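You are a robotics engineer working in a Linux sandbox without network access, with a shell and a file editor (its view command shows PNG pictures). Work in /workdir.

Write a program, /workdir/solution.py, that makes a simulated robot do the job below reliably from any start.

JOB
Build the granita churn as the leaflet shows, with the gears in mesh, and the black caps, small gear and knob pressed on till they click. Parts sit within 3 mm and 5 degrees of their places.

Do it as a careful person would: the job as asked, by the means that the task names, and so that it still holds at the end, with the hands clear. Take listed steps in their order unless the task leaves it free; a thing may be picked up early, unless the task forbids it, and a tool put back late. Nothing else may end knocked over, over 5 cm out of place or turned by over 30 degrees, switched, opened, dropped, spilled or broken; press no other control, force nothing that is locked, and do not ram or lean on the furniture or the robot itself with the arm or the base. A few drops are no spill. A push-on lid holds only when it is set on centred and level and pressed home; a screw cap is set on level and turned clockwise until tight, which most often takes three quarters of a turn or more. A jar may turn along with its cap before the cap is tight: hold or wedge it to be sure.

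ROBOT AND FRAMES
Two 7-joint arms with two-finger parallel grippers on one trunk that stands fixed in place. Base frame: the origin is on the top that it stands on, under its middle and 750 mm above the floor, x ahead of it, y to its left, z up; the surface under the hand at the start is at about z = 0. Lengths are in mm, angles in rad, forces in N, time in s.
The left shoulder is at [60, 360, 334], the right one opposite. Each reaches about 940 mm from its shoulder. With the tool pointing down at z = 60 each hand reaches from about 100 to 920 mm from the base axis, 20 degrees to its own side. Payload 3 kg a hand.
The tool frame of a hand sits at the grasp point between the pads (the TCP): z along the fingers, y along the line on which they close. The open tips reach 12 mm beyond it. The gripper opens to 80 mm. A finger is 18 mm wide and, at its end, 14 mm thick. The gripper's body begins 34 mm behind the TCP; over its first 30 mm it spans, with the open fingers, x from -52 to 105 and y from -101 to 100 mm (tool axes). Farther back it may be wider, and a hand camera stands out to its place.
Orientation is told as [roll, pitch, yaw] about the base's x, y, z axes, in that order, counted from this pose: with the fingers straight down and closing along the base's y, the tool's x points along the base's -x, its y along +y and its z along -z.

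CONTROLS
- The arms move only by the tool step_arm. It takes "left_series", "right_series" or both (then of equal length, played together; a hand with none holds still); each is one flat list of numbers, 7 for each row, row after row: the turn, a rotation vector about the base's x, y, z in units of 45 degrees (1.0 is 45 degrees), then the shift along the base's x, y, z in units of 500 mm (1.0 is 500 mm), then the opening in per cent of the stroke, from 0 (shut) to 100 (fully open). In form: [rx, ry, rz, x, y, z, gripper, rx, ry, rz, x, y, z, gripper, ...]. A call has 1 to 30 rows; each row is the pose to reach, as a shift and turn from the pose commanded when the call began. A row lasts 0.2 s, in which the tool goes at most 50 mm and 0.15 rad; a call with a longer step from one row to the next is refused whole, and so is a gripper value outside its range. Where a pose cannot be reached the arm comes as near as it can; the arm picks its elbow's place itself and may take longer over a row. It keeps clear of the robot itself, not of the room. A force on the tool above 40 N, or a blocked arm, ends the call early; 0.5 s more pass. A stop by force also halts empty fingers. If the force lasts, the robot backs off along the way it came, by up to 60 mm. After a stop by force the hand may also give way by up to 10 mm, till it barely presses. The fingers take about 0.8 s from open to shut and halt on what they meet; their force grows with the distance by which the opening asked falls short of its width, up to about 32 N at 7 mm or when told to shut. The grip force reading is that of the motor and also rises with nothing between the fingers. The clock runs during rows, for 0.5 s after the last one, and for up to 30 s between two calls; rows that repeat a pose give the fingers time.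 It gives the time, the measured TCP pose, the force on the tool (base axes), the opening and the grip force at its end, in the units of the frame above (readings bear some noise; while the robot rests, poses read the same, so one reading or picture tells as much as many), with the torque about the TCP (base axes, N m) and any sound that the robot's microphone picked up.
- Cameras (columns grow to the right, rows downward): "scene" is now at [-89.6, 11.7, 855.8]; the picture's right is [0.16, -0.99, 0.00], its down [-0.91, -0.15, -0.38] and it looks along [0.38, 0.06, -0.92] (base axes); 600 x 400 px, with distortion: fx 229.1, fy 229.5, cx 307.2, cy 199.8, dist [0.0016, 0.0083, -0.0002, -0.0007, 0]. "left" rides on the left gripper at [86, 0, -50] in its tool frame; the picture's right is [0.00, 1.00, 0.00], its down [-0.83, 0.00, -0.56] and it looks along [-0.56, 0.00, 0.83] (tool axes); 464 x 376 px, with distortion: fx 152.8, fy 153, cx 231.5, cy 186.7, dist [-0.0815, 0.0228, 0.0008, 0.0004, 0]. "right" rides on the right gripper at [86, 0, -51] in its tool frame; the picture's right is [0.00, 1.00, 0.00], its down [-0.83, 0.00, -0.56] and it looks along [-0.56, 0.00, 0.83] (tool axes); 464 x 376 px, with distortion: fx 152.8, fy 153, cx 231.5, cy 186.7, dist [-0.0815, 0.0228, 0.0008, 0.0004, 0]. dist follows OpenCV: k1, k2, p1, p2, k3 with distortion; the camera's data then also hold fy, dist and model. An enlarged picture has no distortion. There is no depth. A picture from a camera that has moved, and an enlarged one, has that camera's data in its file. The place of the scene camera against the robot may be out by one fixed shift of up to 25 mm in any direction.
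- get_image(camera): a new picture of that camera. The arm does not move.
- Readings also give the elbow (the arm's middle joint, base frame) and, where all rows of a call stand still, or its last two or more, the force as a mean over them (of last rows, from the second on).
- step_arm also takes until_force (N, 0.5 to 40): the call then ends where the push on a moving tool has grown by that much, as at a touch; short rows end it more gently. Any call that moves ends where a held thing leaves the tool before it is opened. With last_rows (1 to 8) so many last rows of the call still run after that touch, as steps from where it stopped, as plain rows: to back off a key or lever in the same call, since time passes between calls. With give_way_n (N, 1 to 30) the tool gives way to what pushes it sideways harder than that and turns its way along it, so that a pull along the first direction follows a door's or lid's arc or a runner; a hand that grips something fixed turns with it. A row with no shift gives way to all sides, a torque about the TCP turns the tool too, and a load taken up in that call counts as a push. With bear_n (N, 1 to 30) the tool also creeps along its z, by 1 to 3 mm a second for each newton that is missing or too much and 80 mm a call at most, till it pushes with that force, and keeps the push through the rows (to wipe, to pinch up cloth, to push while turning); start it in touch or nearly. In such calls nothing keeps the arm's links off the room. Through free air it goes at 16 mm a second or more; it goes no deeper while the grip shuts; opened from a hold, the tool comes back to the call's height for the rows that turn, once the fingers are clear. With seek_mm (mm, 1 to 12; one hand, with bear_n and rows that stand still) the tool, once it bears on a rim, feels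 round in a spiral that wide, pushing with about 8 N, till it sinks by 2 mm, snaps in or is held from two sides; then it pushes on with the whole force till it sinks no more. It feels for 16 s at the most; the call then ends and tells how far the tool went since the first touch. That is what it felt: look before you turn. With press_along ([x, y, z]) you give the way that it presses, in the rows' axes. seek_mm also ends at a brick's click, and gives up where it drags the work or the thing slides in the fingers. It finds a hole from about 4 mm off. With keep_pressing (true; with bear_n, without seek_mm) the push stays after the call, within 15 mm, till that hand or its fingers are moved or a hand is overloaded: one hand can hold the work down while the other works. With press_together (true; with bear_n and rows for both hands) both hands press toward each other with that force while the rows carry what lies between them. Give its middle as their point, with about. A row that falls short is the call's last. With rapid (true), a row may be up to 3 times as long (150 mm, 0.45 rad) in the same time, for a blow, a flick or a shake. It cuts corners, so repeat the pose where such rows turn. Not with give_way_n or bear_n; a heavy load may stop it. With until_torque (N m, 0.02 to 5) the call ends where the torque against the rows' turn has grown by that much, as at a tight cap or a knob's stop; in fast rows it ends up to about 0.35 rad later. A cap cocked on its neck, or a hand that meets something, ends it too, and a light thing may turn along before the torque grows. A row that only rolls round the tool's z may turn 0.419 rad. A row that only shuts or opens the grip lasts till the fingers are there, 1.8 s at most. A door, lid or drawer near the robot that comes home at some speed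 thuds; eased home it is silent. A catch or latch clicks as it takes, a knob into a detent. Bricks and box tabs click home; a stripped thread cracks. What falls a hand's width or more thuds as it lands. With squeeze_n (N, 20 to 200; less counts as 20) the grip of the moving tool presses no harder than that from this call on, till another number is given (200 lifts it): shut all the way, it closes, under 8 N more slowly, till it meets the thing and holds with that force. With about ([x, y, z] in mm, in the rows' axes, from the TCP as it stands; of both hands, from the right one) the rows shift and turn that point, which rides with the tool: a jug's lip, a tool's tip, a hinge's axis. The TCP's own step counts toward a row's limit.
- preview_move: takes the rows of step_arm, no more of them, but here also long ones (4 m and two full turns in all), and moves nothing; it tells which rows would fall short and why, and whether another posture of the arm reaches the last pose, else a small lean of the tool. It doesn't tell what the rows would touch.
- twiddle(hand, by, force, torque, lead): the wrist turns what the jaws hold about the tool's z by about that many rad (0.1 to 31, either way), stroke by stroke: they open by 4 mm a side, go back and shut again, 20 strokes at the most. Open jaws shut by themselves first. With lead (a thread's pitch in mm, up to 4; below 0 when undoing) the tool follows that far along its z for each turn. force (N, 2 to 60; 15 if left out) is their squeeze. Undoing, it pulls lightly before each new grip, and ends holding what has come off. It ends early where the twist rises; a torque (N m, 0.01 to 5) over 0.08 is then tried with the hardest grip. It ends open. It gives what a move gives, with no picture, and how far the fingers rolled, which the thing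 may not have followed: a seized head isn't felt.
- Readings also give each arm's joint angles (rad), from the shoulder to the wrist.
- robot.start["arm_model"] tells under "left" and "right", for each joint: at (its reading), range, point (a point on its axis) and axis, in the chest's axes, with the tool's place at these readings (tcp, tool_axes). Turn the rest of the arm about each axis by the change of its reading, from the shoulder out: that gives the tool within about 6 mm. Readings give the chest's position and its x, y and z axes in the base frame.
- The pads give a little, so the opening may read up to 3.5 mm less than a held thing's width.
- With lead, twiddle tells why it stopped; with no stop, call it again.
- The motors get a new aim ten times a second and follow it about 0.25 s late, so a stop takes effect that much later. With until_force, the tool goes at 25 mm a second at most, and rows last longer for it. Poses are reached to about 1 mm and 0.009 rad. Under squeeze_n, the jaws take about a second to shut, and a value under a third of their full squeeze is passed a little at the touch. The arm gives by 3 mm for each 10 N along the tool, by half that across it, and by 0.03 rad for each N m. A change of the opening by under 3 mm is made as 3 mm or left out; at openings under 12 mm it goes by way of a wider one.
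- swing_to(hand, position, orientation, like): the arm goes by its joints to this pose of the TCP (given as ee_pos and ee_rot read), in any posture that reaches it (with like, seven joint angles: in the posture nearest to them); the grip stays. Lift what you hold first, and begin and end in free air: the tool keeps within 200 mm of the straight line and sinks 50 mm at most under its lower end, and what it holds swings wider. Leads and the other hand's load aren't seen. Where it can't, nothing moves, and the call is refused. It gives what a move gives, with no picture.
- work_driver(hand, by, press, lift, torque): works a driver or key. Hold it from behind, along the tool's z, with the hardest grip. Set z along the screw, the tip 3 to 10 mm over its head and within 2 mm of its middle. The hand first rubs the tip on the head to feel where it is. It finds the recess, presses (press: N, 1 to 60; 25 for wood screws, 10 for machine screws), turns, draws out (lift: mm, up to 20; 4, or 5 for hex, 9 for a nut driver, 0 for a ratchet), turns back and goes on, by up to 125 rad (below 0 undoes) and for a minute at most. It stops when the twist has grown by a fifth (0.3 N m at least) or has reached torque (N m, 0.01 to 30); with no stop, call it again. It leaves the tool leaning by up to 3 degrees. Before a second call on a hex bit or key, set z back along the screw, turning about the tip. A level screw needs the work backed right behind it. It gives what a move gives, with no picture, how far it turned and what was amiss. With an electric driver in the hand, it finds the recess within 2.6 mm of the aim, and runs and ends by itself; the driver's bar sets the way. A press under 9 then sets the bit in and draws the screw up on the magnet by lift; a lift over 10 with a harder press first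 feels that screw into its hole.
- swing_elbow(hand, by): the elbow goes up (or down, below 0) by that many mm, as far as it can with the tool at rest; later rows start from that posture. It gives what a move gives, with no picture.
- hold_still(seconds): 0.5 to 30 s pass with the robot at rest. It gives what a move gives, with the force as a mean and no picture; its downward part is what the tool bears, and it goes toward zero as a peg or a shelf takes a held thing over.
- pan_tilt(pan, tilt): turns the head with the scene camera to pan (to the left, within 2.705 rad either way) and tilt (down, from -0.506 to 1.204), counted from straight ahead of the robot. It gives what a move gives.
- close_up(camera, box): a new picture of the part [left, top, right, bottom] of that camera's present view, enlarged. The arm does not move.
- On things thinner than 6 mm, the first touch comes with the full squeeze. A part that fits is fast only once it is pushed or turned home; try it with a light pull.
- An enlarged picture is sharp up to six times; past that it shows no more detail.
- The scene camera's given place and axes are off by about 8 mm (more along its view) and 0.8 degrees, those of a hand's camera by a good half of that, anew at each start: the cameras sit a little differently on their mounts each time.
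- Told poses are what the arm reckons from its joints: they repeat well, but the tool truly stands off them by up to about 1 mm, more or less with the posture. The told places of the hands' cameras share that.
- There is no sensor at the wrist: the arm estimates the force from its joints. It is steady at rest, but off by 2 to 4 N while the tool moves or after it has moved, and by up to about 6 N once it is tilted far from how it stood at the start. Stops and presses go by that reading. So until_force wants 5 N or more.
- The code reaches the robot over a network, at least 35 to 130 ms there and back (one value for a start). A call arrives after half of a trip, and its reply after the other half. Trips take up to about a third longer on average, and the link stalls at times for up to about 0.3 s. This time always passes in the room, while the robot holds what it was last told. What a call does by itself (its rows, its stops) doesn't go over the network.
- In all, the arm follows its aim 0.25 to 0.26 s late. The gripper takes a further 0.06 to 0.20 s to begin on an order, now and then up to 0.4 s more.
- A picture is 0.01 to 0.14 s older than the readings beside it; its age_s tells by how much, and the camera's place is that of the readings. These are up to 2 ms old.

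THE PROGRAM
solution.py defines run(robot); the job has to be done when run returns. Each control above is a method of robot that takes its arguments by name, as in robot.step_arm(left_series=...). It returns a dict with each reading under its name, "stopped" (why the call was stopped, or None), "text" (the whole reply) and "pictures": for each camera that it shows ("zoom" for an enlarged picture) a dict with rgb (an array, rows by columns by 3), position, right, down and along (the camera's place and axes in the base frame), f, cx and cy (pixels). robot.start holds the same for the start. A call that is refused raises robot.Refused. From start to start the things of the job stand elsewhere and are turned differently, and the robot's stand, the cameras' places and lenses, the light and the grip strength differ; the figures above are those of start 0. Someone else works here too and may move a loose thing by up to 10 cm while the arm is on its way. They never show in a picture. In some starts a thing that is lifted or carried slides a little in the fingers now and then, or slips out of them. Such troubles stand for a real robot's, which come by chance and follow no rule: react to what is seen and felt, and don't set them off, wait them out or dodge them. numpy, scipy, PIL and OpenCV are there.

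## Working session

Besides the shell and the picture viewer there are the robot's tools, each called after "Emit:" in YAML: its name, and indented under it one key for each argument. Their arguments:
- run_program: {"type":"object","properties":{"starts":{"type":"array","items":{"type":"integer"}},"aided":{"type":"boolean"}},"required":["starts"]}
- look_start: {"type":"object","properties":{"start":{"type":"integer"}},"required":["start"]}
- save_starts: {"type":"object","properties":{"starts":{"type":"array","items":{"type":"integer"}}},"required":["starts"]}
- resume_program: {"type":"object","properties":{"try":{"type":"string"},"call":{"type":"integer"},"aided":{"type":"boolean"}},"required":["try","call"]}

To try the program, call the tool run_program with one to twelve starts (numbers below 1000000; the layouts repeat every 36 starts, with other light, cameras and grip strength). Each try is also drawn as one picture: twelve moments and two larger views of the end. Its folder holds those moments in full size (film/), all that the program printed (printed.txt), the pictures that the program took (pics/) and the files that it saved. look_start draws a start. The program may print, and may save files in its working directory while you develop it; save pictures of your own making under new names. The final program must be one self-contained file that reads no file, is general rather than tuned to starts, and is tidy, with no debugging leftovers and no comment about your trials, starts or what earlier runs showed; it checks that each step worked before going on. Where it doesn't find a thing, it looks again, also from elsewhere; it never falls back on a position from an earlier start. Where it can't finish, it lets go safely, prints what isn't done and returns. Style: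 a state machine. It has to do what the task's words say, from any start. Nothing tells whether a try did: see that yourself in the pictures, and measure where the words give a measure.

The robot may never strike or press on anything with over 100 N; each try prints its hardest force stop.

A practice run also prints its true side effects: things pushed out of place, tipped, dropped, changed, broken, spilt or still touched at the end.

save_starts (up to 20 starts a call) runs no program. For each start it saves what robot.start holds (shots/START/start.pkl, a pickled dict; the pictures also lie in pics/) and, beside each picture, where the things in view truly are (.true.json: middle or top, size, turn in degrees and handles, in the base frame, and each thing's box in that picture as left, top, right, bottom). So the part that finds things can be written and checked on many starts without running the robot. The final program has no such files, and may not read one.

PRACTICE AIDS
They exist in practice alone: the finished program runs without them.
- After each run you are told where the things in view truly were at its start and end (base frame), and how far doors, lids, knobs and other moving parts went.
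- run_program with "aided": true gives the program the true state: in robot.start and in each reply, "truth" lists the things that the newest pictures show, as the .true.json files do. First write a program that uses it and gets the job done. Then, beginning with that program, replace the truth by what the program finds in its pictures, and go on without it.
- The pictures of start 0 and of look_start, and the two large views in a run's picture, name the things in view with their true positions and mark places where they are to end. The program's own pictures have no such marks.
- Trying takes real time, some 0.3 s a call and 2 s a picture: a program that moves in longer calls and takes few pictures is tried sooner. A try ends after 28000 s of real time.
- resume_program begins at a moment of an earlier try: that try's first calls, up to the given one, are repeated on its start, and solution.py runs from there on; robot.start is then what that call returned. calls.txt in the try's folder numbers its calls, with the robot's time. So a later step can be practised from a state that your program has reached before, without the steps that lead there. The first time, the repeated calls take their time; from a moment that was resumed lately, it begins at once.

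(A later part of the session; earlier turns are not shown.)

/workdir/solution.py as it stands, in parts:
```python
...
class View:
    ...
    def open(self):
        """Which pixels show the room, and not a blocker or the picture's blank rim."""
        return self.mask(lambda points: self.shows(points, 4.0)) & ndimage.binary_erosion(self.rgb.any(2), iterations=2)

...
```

Emit:
run_program:
  starts: [332,333,335,351,353,357,395]

```text
start 332: the program ran to its end; ended at 891 s after 726 calls; force stops 0; side effects: none; picture: runs/065_start332/film.png
truly, at the start (base frame, mm): churn stand middle [407.0, -56.0, 82.0], turned 165.0 degrees; chiller pack middle [343.0, 285.0, 47.0], turned -135.0 degrees; chiller pack middle [198.0, 293.0, 47.0], turned -117.0 degrees; chiller pack middle [281.0, 87.0, 47.0], turned -170.0 degrees; chiller pack middle [421.0, 243.0, 47.0], turned 91.0 degrees; freezing can middle [398.0, 119.0, 53.0], turned 107.0 degrees; churn paddle middle [465.0, -275.0, 75.0], turned -176.0 degrees; can lid middle [171.0, 140.0, 14.0], turned 63.0 degrees; gear bridge middle [171.0, -35.0, 13.0], turned 100.0 degrees; large gear middle [510.0, -377.0, 13.0], turned -93.0 degrees; locking cap middle [67.0, -241.0, 9.0], turned 105.0 degrees; locking cap middle [298.0, -490.0, 9.0], turned 112.0 degrees; small gear middle [365.0, -198.0, 11.0], turned 150.0 degrees; crank knob middle [316.0, -266.0, 9.0], turned -71.0 degrees; leaflet middle [632.0, -80.0, 133.0], turned -90.0 degrees; press spindle middle [425.0, 335.0, 31.0], turned -90.0 degrees
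truly, at the end (base frame, mm): churn stand middle [407.0, -56.0, 82.0], turned 165.0 degrees; chiller pack middle [394.0, -111.0, 59.0], turned 166.0 degrees; chiller pack middle [462.0, -71.0, 59.0], turned -105.0 degrees; chiller pack middle [353.0, -44.0, 59.0], turned -105.0 degrees; chiller pack middle [420.0, -4.0, 59.0], turned 166.0 degrees; freezing can middle [408.0, -57.0, 65.0], turned -41.0 degrees; churn paddle middle [407.0, -56.0, 91.0], turned -105.0 degrees; can lid middle [407.0, -57.0, 124.0], turned 64.0 degrees; gear bridge middle [408.0, -57.0, 153.0], turned 166.0 degrees; large gear middle [372.0, -48.0, 164.0], turned 168.0 degrees; locking cap middle [489.0, -78.0, 159.0], turned -44.0 degrees; locking cap middle [325.0, -36.0, 159.0], turned 98.0 degrees; small gear middle [407.0, -56.0, 162.0], turned 164.0 degrees; crank knob middle [375.0, -33.0, 180.0], turned 68.0 degrees
carry: the right hand has lost its load
The churn is built.

start 333: the program ran to its end; ended at 761 s after 625 calls; force stops 0; side effects: none; picture: runs/065_start333/film.png
truly, at the start (base frame, mm): churn stand middle [410.0, 18.0, 82.0], turned -75.0 degrees; chiller pack middle [427.0, 297.0, 47.0], turned 116.0 degrees; chiller pack middle [138.0, 34.0, 47.0], turned -134.0 degrees; chiller pack middle [388.0, 213.0, 47.0], turned -82.0 degrees; chiller pack middle [451.0, 189.0, 47.0], turned -66.0 degrees; freezing can middle [549.0, 323.0, 53.0], turned 106.0 degrees; churn paddle middle [472.0, -339.0, 75.0], turned 69.0 degrees; can lid middle [132.0, 203.0, 14.0], turned 19.0 degrees; gear bridge middle [245.0, 0.0, 13.0], turned -68.0 degrees; large gear middle [415.0, -154.0, 13.0], turned 13.0 degrees; locking cap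 middle [386.0, -329.0, 9.0], turned -118.0 degrees; locking cap middle [234.0, -194.0, 9.0], turned 52.0 degrees; small gear middle [232.0, -129.0, 11.0], turned 11.0 degrees; crank knob middle [88.0, -39.0, 9.0], turned -60.0 degrees; leaflet middle [622.0, 30.0, 133.0], turned -91.0 degrees; granita pot middle [280.0, -565.0, 28.0], turned -90.0 degrees
truly, at the end (base frame, mm): churn stand middle [410.0, 18.0, 82.0], turned -75.0 degrees; chiller pack middle [424.0, -36.0, 59.0], turned 15.0 degrees; chiller pack middle [396.0, 73.0, 59.0], turned -165.0 degrees; chiller pack middle [465.0, 32.0, 59.0], turned 104.0 degrees; chiller pack middle [356.0, 3.0, 59.0], turned -75.0 degrees; freezing can middle [410.0, 18.0, 65.0], turned 120.0 degrees; churn paddle middle [410.0, 18.0, 91.0], turned 15.0 degrees; can lid middle [411.0, 18.0, 124.0], turned -57.0 degrees; gear bridge middle [411.0, 18.0, 153.0], turned -75.0 degrees; large gear middle [421.0, -18.0, 164.0], turned -72.0 degrees; locking cap middle [432.0, -64.0, 159.0], turned -58.0 degrees; locking cap middle [388.0, 101.0, 159.0], turned 127.0 degrees; small gear middle [410.0, 18.0, 162.0], turned 106.0 degrees; crank knob middle [406.0, -23.0, 180.0], turned -34.0 degrees
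The churn is built.

start 335: the program ran to its end; ended at 919 s after 699 calls; force stops 0; side effects: none; picture: runs/065_start335/film.png
truly, at the start (base frame, mm): churn stand middle [385.0, -69.0, 82.0], turned -86.0 degrees; chiller pack middle [174.0, 129.0, 47.0], turned 88.0 degrees; chiller pack middle [118.0, -33.0, 47.0], turned -30.0 degrees; chiller pack middle [411.0, 207.0, 47.0], turned -151.0 degrees; chiller pack middle [330.0, 290.0, 47.0], turned -141.0 degrees; freezing can middle [386.0, 107.0, 53.0], turned 110.0 degrees; churn paddle middle [266.0, -300.0, 75.0], turned -176.0 degrees; can lid middle [244.0, 6.0, 14.0], turned -91.0 degrees; gear bridge middle [140.0, -130.0, 13.0], turned 177.0 degrees; large gear middle [389.0, -260.0, 13.0], turned 51.0 degrees; locking cap middle [432.0, -406.0, 9.0], turned 98.0 degrees; locking cap middle [471.0, -347.0, 9.0], turned 161.0 degrees; small gear middle [89.0, -225.0, 11.0], turned 69.0 degrees; crank knob middle [239.0, -383.0, 9.0], turned -9.0 degrees; leaflet middle [587.0, -41.0, 133.0], turned -90.0 degrees; press spindle middle [425.0, 335.0, 31.0], turned -90.0 degrees
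truly, at the end (base frame, mm): churn stand middle [385.0, -69.0, 82.0], turned -86.0 degrees; chiller pack middle [330.0, -72.0, 59.0], turned 94.0 degrees; chiller pack middle [381.0, -13.0, 59.0], turned -176.0 degrees; chiller pack middle [389.0, -125.0, 59.0], turned -177.0 degrees; chiller pack middle [441.0, -65.0, 59.0], turned 94.0 degrees; freezing can middle [386.0, -69.0, 65.0], turned 22.0 degrees; churn paddle middle [386.0, -69.0, 91.0], turned -177.0 degrees; can lid middle [386.0, -69.0, 124.0], turned 63.0 degrees; gear bridge middle [386.0, -70.0, 153.0], turned -86.0 degrees; large gear middle [389.0, -106.0, 164.0], turned -90.0 degrees; locking cap middle [380.0, 16.0, 159.0], turned -116.0 degrees; locking cap middle [391.0, -154.0, 159.0], turned 13.0 degrees; small gear middle [386.0, -69.0, 162.0], turned 155.0 degrees; crank knob middle [373.0, -106.0, 180.0], turned -24.0 degrees
carry: the right hand has lost its load
carry: the right hand has lost its load
The churn is built.

start 351: the program ran to its end; ended at 840 s after 670 calls; force stops 0; side effects: none; picture: runs/065_start351/film.png
truly, at the start (base frame, mm): churn stand middle [411.0, -49.0, 82.0], turned -80.0 degrees; chiller pack middle [393.0, 296.0, 47.0], turned 41.0 degrees; chiller pack middle [272.0, 316.0, 47.0], turned -127.0 degrees; chiller pack middle [116.0, 216.0, 47.0], turned -60.0 degrees; chiller pack middle [483.0, 298.0, 47.0], turned 106.0 degrees; freezing can middle [386.0, 127.0, 53.0], turned 17.0 degrees; churn paddle middle [456.0, -245.0, 75.0], turned 83.0 degrees; can lid middle [254.0, 176.0, 14.0], turned -94.0 degrees; gear bridge middle [179.0, 7.0, 13.0], turned 68.0 degrees; large gear middle [236.0, -139.0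, 13.0], turned -15.0 degrees; locking cap middle [300.0, -271.0, 9.0], turned -178.0 degrees; locking cap middle [261.0, -240.0, 9.0], turned 173.0 degrees; small gear middle [452.0, -382.0, 11.0], turned -15.0 degrees; crank knob middle [347.0, -311.0, 9.0], turned -56.0 degrees; leaflet middle [623.0, 55.0, 133.0], turned -92.0 degrees; granita pot middle [280.0, -565.0, 28.0], turned -90.0 degrees
truly, at the end (base frame, mm): churn stand middle [411.0, -49.0, 82.0], turned -80.0 degrees; chiller pack middle [356.0, -58.0, 59.0], turned -80.0 degrees; chiller pack middle [466.0, -39.0, 59.0], turned 100.0 degrees; chiller pack middle [401.0, 6.0, 59.0], turned 10.0 degrees; chiller pack middle [421.0, -105.0, 59.0], turned 10.0 degrees; freezing can middle [412.0, -49.0, 65.0], turned -36.0 degrees; churn paddle middle [412.0, -49.0, 91.0], turned 99.0 degrees; can lid middle [411.0, -49.0, 124.0], turned -76.0 degrees; gear bridge middle [411.0, -49.0, 153.0], turned -80.0 degrees; large gear middle [418.0, -85.0, 164.0], turned -78.0 degrees; locking cap middle [426.0, -133.0, 159.0], turned 12.0 degrees; locking cap middle [397.0, 34.0, 159.0], turned 56.0 degrees; small gear middle [412.0, -49.0, 162.0], turned -172.0 degrees; crank knob middle [403.0, -88.0, 180.0], turned -46.0 degrees
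carry: the right hand has lost its load
grasp: the bridge is not where it was
The churn is built.

start 353: the program ran to its end; ended at 1096 s after 768 calls; force stops 0; side effects: none; picture: runs/065_start353/film.png
truly, at the start (base frame, mm): churn stand middle [363.0, -18.0, 82.0], turned -85.0 degrees; chiller pack middle [73.0, 130.0, 47.0], turned 20.0 degrees; chiller pack middle [268.0, 261.0, 47.0], turned 86.0 degrees; chiller pack middle [107.0, 227.0, 47.0], turned -173.0 degrees; chiller pack middle [416.0, 301.0, 47.0], turned -23.0 degrees; freezing can middle [357.0, 201.0, 53.0], turned 7.0 degrees; churn paddle middle [371.0, -219.0, 75.0], turned 93.0 degrees; can lid middle [171.0, 140.0, 14.0], turned -87.0 degrees; gear bridge middle [156.0, -23.0, 13.0], turned 46.0 degrees; large gear middle [47.0, -233.0, 13.0], turned 149.0 degrees; locking cap middle [260.0, -442.0, 9.0], turned -90.0 degrees; locking cap middle [179.0, -247.0, 9.0], turned -54.0 degrees; small gear middle [219.0, -174.0, 11.0], turned -130.0 degrees; crank knob middle [385.0, -400.0, 9.0], turned -152.0 degrees; leaflet middle [578.0, -33.0, 133.0], turned -90.0 degrees
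truly, at the end (base frame, mm): churn stand middle [363.0, -18.0, 82.0], turned -85.0 degrees; chiller pack middle [420.0, -13.0, 59.0], turned -85.0 degrees; chiller pack middle [369.0, -73.0, 59.0], turned -176.0 degrees; chiller pack middle [359.0, 39.0, 59.0], turned -175.0 degrees; chiller pack middle [308.0, -22.0, 59.0], turned -85.0 degrees; freezing can middle [364.0, -19.0, 65.0], turned 9.0 degrees; churn paddle middle [364.0, -18.0, 91.0], turned -175.0 degrees; can lid middle [365.0, -18.0, 124.0], turned -68.0 degrees; gear bridge middle [365.0, -18.0, 153.0], turned -85.0 degrees; large gear middle [368.0, -54.0, 164.0], turned -85.0 degrees; locking cap middle [357.0, 67.0, 159.0], turned -85.0 degrees; locking cap middle [371.0, -103.0, 159.0], turned 11.0 degrees; small gear middle [364.0, -18.0, 162.0], turned 93.0 degrees; crank knob middle [352.0, -56.0, 180.0], turned 58.0 degrees
approach: the right arm found no clear way
approach: the right arm found no clear way
approach: the right arm found no clear way
approach: the right arm found no clear way
carry: the right arm found no clear way
carry: the right arm found no clear way
route: there is nowhere to take the chiller pack
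carry: the right arm found no clear way
carry: the right arm found no clear way
grasp: the cap is not where it was
grasp: the fingers did not close on the large gear as they should
The churn is built.

start 357: the program ran to its end; ended at 1156 s after 808 calls; force stops 0; side effects: none; picture: runs/065_start357/film.png
truly, at the start (base frame, mm): churn stand middle [357.0, 62.0, 82.0], turned -97.0 degrees; chiller pack middle [169.0, -2.0, 47.0], turned 161.0 degrees; chiller pack middle [444.0, 255.0, 47.0], turned 60.0 degrees; chiller pack middle [400.0, 380.0, 47.0], turned 177.0 degrees; freezing can middle [347.0, 227.0, 53.0], turned -179.0 degrees; churn paddle middle [426.0, -299.0, 75.0], turned -154.0 degrees; can lid middle [182.0, 248.0, 14.0], turned -87.0 degrees; gear bridge middle [96.0, -121.0, 13.0], turned 29.0 degrees; large gear middle [323.0, -320.0, 13.0], turned -156.0 degrees; locking cap middle [230.0, -66.0, 9.0], turned 128.0 degrees; locking cap middle [456.0, -141.0, 9.0], turned 42.0 degrees; small gear middle [111.0, 166.0, 11.0], turned -15.0 degrees; crank knob middle [408.0, -80.0, 9.0], turned 172.0 degrees; leaflet middle [582.0, 70.0, 133.0], turned -90.0 degrees; press spindle middle [375.0, 485.0, 31.0], turned -90.0 degrees; handwheel middle [465.0, 510.0, 9.0], turned -90.0 degrees
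truly, at the end (base frame, mm): churn stand middle [357.0, 62.0, 82.0], turned -97.0 degrees; chiller pack middle [301.0, 70.0, 59.0], turned -97.0 degrees; chiller pack middle [364.0, 117.0, 59.0], turned 173.0 degrees; chiller pack middle [412.0, 56.0, 59.0], turned 83.0 degrees; chiller pack middle [351.0, 6.0, 59.0], turned -7.0 degrees; freezing can middle [357.0, 62.0, 65.0], turned 88.0 degrees; churn paddle middle [359.0, 62.0, 91.0], turned -89.0 degrees; can lid middle [358.0, 63.0, 124.0], turned 11.0 degrees; gear bridge middle [358.0, 63.0, 153.0], turned -97.0 degrees; large gear middle [354.0, 26.0, 164.0], turned -94.0 degrees; locking cap middle [347.0, -22.0, 159.0], turned 74.0 degrees; locking cap middle [367.0, 147.0, 159.0], turned -131.0 degrees; small gear middle [359.0, 62.0, 162.0], turned 80.0 degrees; crank knob middle [339.0, 28.0, 180.0], turned 25.0 degrees
trim_margins: there is no clear way to take the chiller pack
carry: the left hand has lost its load
lower: the can did not go in
recover: the left hand has lost its load
The churn is built.

start 395: the program ran to its end; ended at 750 s after 625 calls; force stops 0; side effects: none; picture: runs/065_start395/film.png
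truly, at the start (base frame, mm): churn stand middle [410.0, -34.0, 82.0], turned 80.0 degrees; chiller pack middle [557.0, 335.0, 47.0], turned 179.0 degrees; chiller pack middle [99.0, 160.0, 47.0], turned 72.0 degrees; chiller pack middle [365.0, 159.0, 47.0], turned -156.0 degrees; chiller pack middle [179.0, 281.0, 47.0], turned -18.0 degrees; freezing can middle [225.0, 135.0, 53.0], turned -147.0 degrees; churn paddle middle [523.0, -240.0, 75.0], turned 42.0 degrees; can lid middle [309.0, 323.0, 14.0], turned 56.0 degrees; gear bridge middle [170.0, -62.0, 13.0], turned 164.0 degrees; large gear middle [122.0, -191.0, 13.0], turned 100.0 degrees; locking cap middle [261.0, -170.0, 9.0], turned -56.0 degrees; locking cap middle [182.0, -219.0, 9.0], turned -171.0 degrees; small gear middle [257.0, -393.0, 11.0], turned 137.0 degrees; crank knob middle [350.0, -302.0, 9.0], turned -132.0 degrees; leaflet middle [624.0, 48.0, 133.0], turned -88.0 degrees
truly, at the end (base frame, mm): churn stand middle [410.0, -34.0, 82.0], turned 80.0 degrees; chiller pack middle [419.0, 22.0, 59.0], turned -9.0 degrees; chiller pack middle [354.0, -24.0, 59.0], turned -100.0 degrees; chiller pack middle [465.0, -44.0, 59.0], turned 80.0 degrees; chiller pack middle [401.0, -89.0, 59.0], turned 170.0 degrees; freezing can middle [410.0, -34.0, 65.0], turned -97.0 degrees; churn paddle middle [409.0, -35.0, 91.0], turned 80.0 degrees; can lid middle [410.0, -35.0, 124.0], turned -164.0 degrees; gear bridge middle [410.0, -34.0, 153.0], turned 80.0 degrees; large gear middle [416.0, 2.0, 164.0], turned 80.0 degrees; locking cap middle [424.0, 50.0, 159.0], turned -141.0 degrees; locking cap middle [395.0, -117.0, 159.0], turned 179.0 degrees; small gear middle [409.0, -35.0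, 162.0], turned 170.0 degrees; crank knob middle [431.0, -1.0, 180.0], turned 47.0 degrees
The churn is built.
```

```bash
cd /workdir && cmp solution.py /tmp/sol_065.py && echo same && wc -l solution.py && cat dev/drops.txt | wc -c && python3 -c "import ast;ast.parse(open('solution.py').read())" && ls
```

```text
same
2678 solution.py
0
dev
pics
runs
shots
solution.py
src
start0
```

Emit:
run_program:
  starts: [438,360,362,364,365,368,381]

```text
start 438: the program ran to its end; ended at 1281 s after 882 calls; force stops 0; side effects: none; picture: runs/066_start438/film.png
truly, at the start (base frame, mm): churn stand middle [369.0, -380.0, 82.0], turned -90.0 degrees; chiller pack middle [106.0, -135.0, 47.0], turned 127.0 degrees; chiller pack middle [455.0, -60.0, 47.0], turned 160.0 degrees; chiller pack middle [350.0, -25.0, 47.0], turned -11.0 degrees; chiller pack middle [147.0, -223.0, 47.0], turned 119.0 degrees; freezing can middle [433.0, -175.0, 53.0], turned -66.0 degrees; can lid middle [253.0, -181.0, 14.0], turned 106.0 degrees; gear bridge middle [245.0, -380.0, 13.0], turned -90.0 degrees; large gear middle [487.0, -384.0, 13.0], turned -100.0 degrees; locking cap middle [331.0, -568.0, 9.0], turned -99.0 degrees; small gear middle [459.0, -568.0, 11.0], turned 6.0 degrees; crank knob middle [158.0, -298.0, 9.0], turned -62.0 degrees; press spindle middle [425.0, 35.0, 31.0], turned -90.0 degrees; spindle holder middle [425.0, 35.0, 15.0], turned -90.0 degrees; oak stave middle [340.0, 64.0, 47.0], turned -90.0 degrees; handwheel middle [515.0, 60.0, 9.0], turned -90.0 degrees
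truly, at the end (base frame, mm): churn stand middle [364.0, -451.0, 82.0], turned -96.0 degrees; chiller pack middle [419.0, -458.0, 59.0], turned 84.0 degrees; chiller pack middle [358.0, -506.0, 59.0], turned 174.0 degrees; chiller pack middle [308.0, -444.0, 59.0], turned 84.0 degrees; chiller pack middle [370.0, -395.0, 59.0], turned -6.0 degrees; freezing can middle [365.0, -450.0, 65.0], turned 33.0 degrees; can lid middle [364.0, -449.0, 124.0], turned 128.0 degrees; gear bridge middle [364.0, -451.0, 153.0], turned -97.0 degrees; large gear middle [361.0, -488.0, 164.0], turned -97.0 degrees; locking cap middle [374.0, -367.0, 159.0], turned 2.0 degrees; locking cap middle [355.0, -536.0, 159.0], turned -46.0 degrees; small gear middle [364.0, -450.0, 162.0], turned 85.0 degrees; crank knob middle [345.0, -486.0, 181.0], turned 105.0 degrees
check: the stand is not where it was
check: the stand is not where it was
push_home: there is no way to press on the knob
push_home: there is no way to press on the knob
push_home: there is no way to press on the knob
push_home: there is no way to press on the knob
push_home: there is no way to press on the knob
push_home: there is no way to press on the knob
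push_home: there is no way to press on the knob
push_home: there is no way to press on the knob
push_home: there is no way to press on the knob
Not done: knob

start 360: the program ran to its end; ended at 779 s after 631 calls; force stops 0; side effects: none; picture: runs/066_start360/film.png
truly, at the start (base frame, mm): churn stand middle [391.0, 16.0, 82.0], turned -91.0 degrees; chiller pack middle [246.0, 17.0, 47.0], turned -96.0 degrees; chiller pack middle [402.0, 329.0, 47.0], turned 159.0 degrees; chiller pack middle [260.0, 122.0, 47.0], turned -88.0 degrees; chiller pack middle [153.0, 188.0, 47.0], turned 117.0 degrees; freezing can middle [433.0, 212.0, 53.0], turned 134.0 degrees; churn paddle middle [455.0, -192.0, 75.0], turned -15.0 degrees; can lid middle [204.0, 337.0, 14.0], turned 14.0 degrees; gear bridge middle [147.0, 20.0, 13.0], turned -114.0 degrees; large gear middle [233.0, -217.0, 13.0], turned -87.0 degrees; locking cap middle [221.0, -106.0, 9.0], turned -68.0 degrees; locking cap middle [55.0, -239.0, 9.0], turned -131.0 degrees; small gear middle [351.0, -253.0, 11.0], turned 113.0 degrees; crank knob middle [276.0, -315.0, 9.0], turned -19.0 degrees; leaflet middle [621.0, 86.0, 133.0], turned -89.0 degrees; granita pot middle [280.0, -565.0, 28.0], turned -90.0 degrees
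truly, at the end (base frame, mm): churn stand middle [391.0, 16.0, 82.0], turned -91.0 degrees; chiller pack middle [335.0, 17.0, 59.0], turned -91.0 degrees; chiller pack middle [448.0, 15.0, 59.0], turned 89.0 degrees; chiller pack middle [392.0, -40.0, 59.0], turned -1.0 degrees; chiller pack middle [393.0, 72.0, 59.0], turned 180.0 degrees; freezing can middle [392.0, 17.0, 65.0], turned -74.0 degrees; churn paddle middle [391.0, 18.0, 91.0], turned -92.0 degrees; can lid middle [391.0, 18.0, 124.0], turned 60.0 degrees; gear bridge middle [392.0, 17.0, 153.0], turned -91.0 degrees; large gear middle [391.0, -20.0, 164.0], turned -91.0 degrees; locking cap middle [391.0, -69.0, 159.0], turned -53.0 degrees; locking cap middle [393.0, 101.0, 159.0], turned 139.0 degrees; small gear middle [391.0, 18.0, 162.0], turned 148.0 degrees; crank knob middle [376.0, -19.0, 180.0], turned -47.0 degrees
The churn is built.

start 362: the program ran to its end; ended at 803 s after 586 calls; force stops 0; side effects: none; picture: runs/066_start362/film.png
truly, at the start (base frame, mm): churn stand middle [355.0, -149.0, 82.0], turned -89.0 degrees; chiller pack middle [583.0, 131.0, 47.0], turned -162.0 degrees; chiller pack middle [252.0, 112.0, 47.0], turned -174.0 degrees; chiller pack middle [503.0, -194.0, 47.0], turned -83.0 degrees; chiller pack middle [491.0, -90.0, 47.0], turned -114.0 degrees; freezing can middle [366.0, 80.0, 53.0], turned 109.0 degrees; churn paddle middle [362.0, -325.0, 75.0], turned -174.0 degrees; can lid middle [151.0, 10.0, 14.0], turned 65.0 degrees; gear bridge middle [140.0, -188.0, 13.0], turned -116.0 degrees; large gear middle [380.0, -441.0, 13.0], turned -98.0 degrees; locking cap middle [244.0, -215.0, 9.0], turned 105.0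 degrees; locking cap middle [288.0, -333.0, 9.0], turned -85.0 degrees; small gear middle [260.0, -534.0, 11.0], turned -143.0 degrees; crank knob middle [271.0, -458.0, 9.0], turned -35.0 degrees; leaflet middle [632.0, -129.0, 133.0], turned -90.0 degrees; granita pot middle [280.0, -715.0, 28.0], turned -90.0 degrees
truly, at the end (base frame, mm): churn stand middle [355.0, -149.0, 82.0], turned -89.0 degrees; chiller pack middle [355.0, -92.0, 59.0], turned -178.0 degrees; chiller pack middle [356.0, -204.0, 59.0], turned -179.0 degrees; chiller pack middle [299.0, -151.0, 59.0], turned -89.0 degrees; chiller pack middle [412.0, -147.0, 59.0], turned 91.0 degrees; freezing can middle [356.0, -148.0, 65.0], turned 127.0 degrees; can lid middle [356.0, -147.0, 124.0], turned 51.0 degrees; gear bridge middle [356.0, -148.0, 153.0], turned -88.0 degrees; large gear middle [381.0, -441.0, 13.0], turned -97.0 degrees; locking cap middle [354.0, -64.0, 159.0], turned -104.0 degrees; locking cap middle [358.0, -233.0, 159.0], turned 82.0 degrees; small gear middle [356.0, -147.0, 162.0], turned -57.0 degrees; crank knob middle [271.0, -458.0, 9.0], turned -35.0 degrees
carry: the right hand has lost its load
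trim_margins: there is no clear way to take the large gear
trim_margins: there is no clear way to take the large gear
trim_margins: there is no clear way to take the large gear
trim_margins: there is no clear way to take the large gear
trim_margins: there is no clear way to take the large gear
Not done: large gear, knob

start 364: the program ran to its end; ended at 993 s after 720 calls; force stops 0; side effects: none; picture: runs/066_start364/film.png
truly, at the start (base frame, mm): churn stand middle [305.0, -58.0, 82.0], turned -91.0 degrees; chiller pack middle [49.0, 161.0, 47.0], turned -62.0 degrees; chiller pack middle [310.0, 252.0, 47.0], turned 159.0 degrees; chiller pack middle [538.0, 258.0, 47.0], turned 154.0 degrees; chiller pack middle [430.0, 167.0, 47.0], turned 103.0 degrees; freezing can middle [316.0, 152.0, 53.0], turned -162.0 degrees; churn paddle middle [417.0, -343.0, 75.0], turned -179.0 degrees; can lid middle [156.0, 198.0, 14.0], turned -66.0 degrees; gear bridge middle [176.0, -67.0, 13.0], turned -87.0 degrees; large gear middle [430.0, -176.0, 13.0], turned 172.0 degrees; locking cap middle [250.0, -246.0, 9.0], turned -64.0 degrees; locking cap middle [236.0, -306.0, 9.0], turned 8.0 degrees; small gear middle [111.0, 100.0, 11.0], turned -159.0 degrees; crank knob middle [159.0, -213.0, 9.0], turned 173.0 degrees; leaflet middle [582.0, -80.0, 133.0], turned -90.0 degrees; handwheel middle [465.0, 360.0, 9.0], turned -90.0 degrees
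truly, at the end (base frame, mm): churn stand middle [305.0, -58.0, 82.0], turned -91.0 degrees; chiller pack middle [307.0, -2.0, 59.0], turned 179.0 degrees; chiller pack middle [363.0, -60.0, 59.0], turned -91.0 degrees; chiller pack middle [305.0, -114.0, 59.0], turned -1.0 degrees; chiller pack middle [249.0, -56.0, 59.0], turned 89.0 degrees; freezing can middle [306.0, -59.0, 65.0], turned 17.0 degrees; churn paddle middle [306.0, -58.0, 91.0], turned 179.0 degrees; can lid middle [306.0, -58.0, 124.0], turned 23.0 degrees; gear bridge middle [306.0, -58.0, 153.0], turned -91.0 degrees; large gear middle [306.0, -95.0, 164.0], turned -75.0 degrees; locking cap middle [304.0, -143.0, 159.0], turned -131.0 degrees; locking cap middle [308.0, 27.0, 159.0], turned 52.0 degrees; small gear middle [306.0, -58.0, 162.0], turned -63.0 degrees; crank knob middle [291.0, -99.0, 180.0], turned -52.0 degrees
approach: the right arm found no clear way
carry: the left arm found no clear way
carry: the left arm found no clear way
grasp: the cap is not where it was
The churn is built.

start 365: the program ran to its end; ended at 893 s after 690 calls; force stops 0; side effects: none; picture: runs/066_start365/film.png
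truly, at the start (base frame, mm): churn stand middle [411.0, 3.0, 82.0], turned -110.0 degrees; chiller pack middle [412.0, 161.0, 47.0], turned -164.0 degrees; chiller pack middle [267.0, 331.0, 47.0], turned -34.0 degrees; chiller pack middle [184.0, 250.0, 47.0], turned -100.0 degrees; chiller pack middle [403.0, 371.0, 47.0], turned 153.0 degrees; freezing can middle [452.0, 258.0, 53.0], turned -128.0 degrees; churn paddle middle [365.0, -291.0, 75.0], turned 28.0 degrees; can lid middle [304.0, 217.0, 14.0], turned -3.0 degrees; gear bridge middle [265.0, 18.0, 13.0], turned -90.0 degrees; large gear middle [168.0, 82.0, 13.0], turned 47.0 degrees; locking cap middle [262.0, -314.0, 9.0], turned -159.0 degrees; locking cap middle [137.0, -276.0, 9.0], turned -134.0 degrees; small gear middle [81.0, -97.0, 11.0], turned 135.0 degrees; crank knob middle [256.0, -215.0, 9.0], turned -159.0 degrees; leaflet middle [632.0, 20.0, 133.0], turned -90.0 degrees; handwheel middle [515.0, 460.0, 9.0], turned -90.0 degrees
truly, at the end (base frame, mm): churn stand middle [411.0, 3.0, 82.0], turned -110.0 degrees; chiller pack middle [359.0, 21.0, 59.0], turned -110.0 degrees; chiller pack middle [465.0, -15.0, 59.0], turned -109.0 degrees; chiller pack middle [431.0, 56.0, 59.0], turned 160.0 degrees; chiller pack middle [393.0, -49.0, 59.0], turned -19.0 degrees; freezing can middle [412.0, 2.0, 65.0], turned -130.0 degrees; churn paddle middle [412.0, 3.0, 91.0], turned -18.0 degrees; can lid middle [413.0, 3.0, 124.0], turned -50.0 degrees; gear bridge middle [412.0, 4.0, 153.0], turned -110.0 degrees; large gear middle [400.0, -31.0, 164.0], turned -112.0 degrees; locking cap middle [383.0, -77.0, 159.0], turned -133.0 degrees; locking cap middle [440.0, 83.0, 159.0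], turned -34.0 degrees; small gear middle [412.0, 3.0, 162.0], turned 44.0 degrees; crank knob middle [386.0, -25.0, 180.0], turned 83.0 degrees
tug: the left arm fell short of its pose
tug: the right arm cannot reach down as planned
The churn is built.

start 368: the program ran to its end; ended at 808 s after 665 calls; force stops 0; side effects: none; picture: runs/066_start368/film.png
truly, at the start (base frame, mm): churn stand middle [407.0, -56.0, 82.0], turned 165.0 degrees; chiller pack middle [343.0, 285.0, 47.0], turned -135.0 degrees; chiller pack middle [198.0, 293.0, 47.0], turned -117.0 degrees; chiller pack middle [281.0, 87.0, 47.0], turned -170.0 degrees; chiller pack middle [421.0, 243.0, 47.0], turned 91.0 degrees; freezing can middle [398.0, 119.0, 53.0], turned 107.0 degrees; churn paddle middle [465.0, -275.0, 75.0], turned -176.0 degrees; can lid middle [171.0, 140.0, 14.0], turned 63.0 degrees; gear bridge middle [171.0, -35.0, 13.0], turned 100.0 degrees; large gear middle [510.0, -377.0, 13.0], turned -93.0 degrees; locking cap middle [67.0, -241.0, 9.0], turned 105.0 degrees; locking cap middle [298.0, -490.0, 9.0], turned 112.0 degrees; small gear middle [365.0, -198.0, 11.0], turned 150.0 degrees; crank knob middle [316.0, -266.0, 9.0], turned -71.0 degrees; leaflet middle [632.0, -80.0, 133.0], turned -90.0 degrees; granita pot middle [280.0, -665.0, 28.0], turned -90.0 degrees
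truly, at the end (base frame, mm): churn stand middle [407.0, -56.0, 82.0], turned 166.0 degrees; chiller pack middle [393.0, -111.0, 59.0], turned -14.0 degrees; chiller pack middle [462.0, -71.0, 59.0], turned -104.0 degrees; chiller pack middle [353.0, -43.0, 59.0], turned -104.0 degrees; chiller pack middle [421.0, -3.0, 59.0], turned -15.0 degrees; freezing can middle [407.0, -58.0, 65.0], turned -120.0 degrees; churn paddle middle [406.0, -57.0, 91.0], turned -104.0 degrees; can lid middle [406.0, -57.0, 124.0], turned -147.0 degrees; gear bridge middle [407.0, -57.0, 153.0], turned 165.0 degrees; large gear middle [371.0, -48.0, 164.0], turned 164.0 degrees; locking cap middle [489.0, -78.0, 159.0], turned 150.0 degrees; locking cap middle [325.0, -36.0, 159.0], turned -158.0 degrees; small gear middle [406.0, -57.0, 162.0], turned 164.0 degrees; crank knob middle [375.0, -33.0, 180.0], turned 20.0 degrees
The churn is built.

start 381: the program ran to its end; ended at 783 s after 634 calls; force stops 0; side effects: none; picture: runs/066_start381/film.png
truly, at the start (base frame, mm): churn stand middle [364.0, -127.0, 82.0], turned -92.0 degrees; chiller pack middle [229.0, 216.0, 47.0], turned 106.0 degrees; chiller pack middle [399.0, 143.0, 47.0], turned 91.0 degrees; chiller pack middle [465.0, 147.0, 47.0], turned -127.0 degrees; chiller pack middle [327.0, 211.0, 47.0], turned 177.0 degrees; freezing can middle [415.0, 40.0, 53.0], turned -90.0 degrees; churn paddle middle [201.0, -116.0, 75.0], turned -177.0 degrees; can lid middle [258.0, 97.0, 14.0], turned -54.0 degrees; gear bridge middle [145.0, 83.0, 13.0], turned -79.0 degrees; large gear middle [445.0, -319.0, 13.0], turned 92.0 degrees; locking cap middle [292.0, -432.0, 9.0],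 turned -70.0 degrees; locking cap middle [342.0, -438.0, 9.0], turned 23.0 degrees; small gear middle [487.0, -176.0, 11.0], turned 53.0 degrees; crank knob middle [266.0, -276.0, 9.0], turned -26.0 degrees; leaflet middle [632.0, -130.0, 133.0], turned -90.0 degrees; press spindle middle [425.0, 285.0, 31.0], turned -90.0 degrees
truly, at the end (base frame, mm): churn stand middle [348.0, -100.0, 82.0], turned -89.0 degrees; chiller pack middle [349.0, -45.0, 59.0], turned 1.0 degrees; chiller pack middle [404.0, -99.0, 59.0], turned 89.0 degrees; chiller pack middle [293.0, -102.0, 59.0], turned -89.0 degrees; chiller pack middle [350.0, -157.0, 59.0], turned -179.0 degrees; freezing can middle [349.0, -101.0, 65.0], turned -134.0 degrees; churn paddle middle [349.0, -102.0, 91.0], turned 1.0 degrees; can lid middle [349.0, -102.0, 124.0], turned 97.0 degrees; gear bridge middle [349.0, -101.0, 153.0], turned -89.0 degrees; large gear middle [350.0, -137.0, 164.0], turned -91.0 degrees; locking cap middle [347.0, -15.0, 159.0], turned 21.0 degrees; locking cap middle [349.0, -185.0, 159.0], turned 129.0 degrees; small gear middle [349.0, -102.0, 162.0], turned 93.0 degrees; crank knob middle [334.0, -137.0, 180.0], turned 31.0 degrees
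The churn is built.
```

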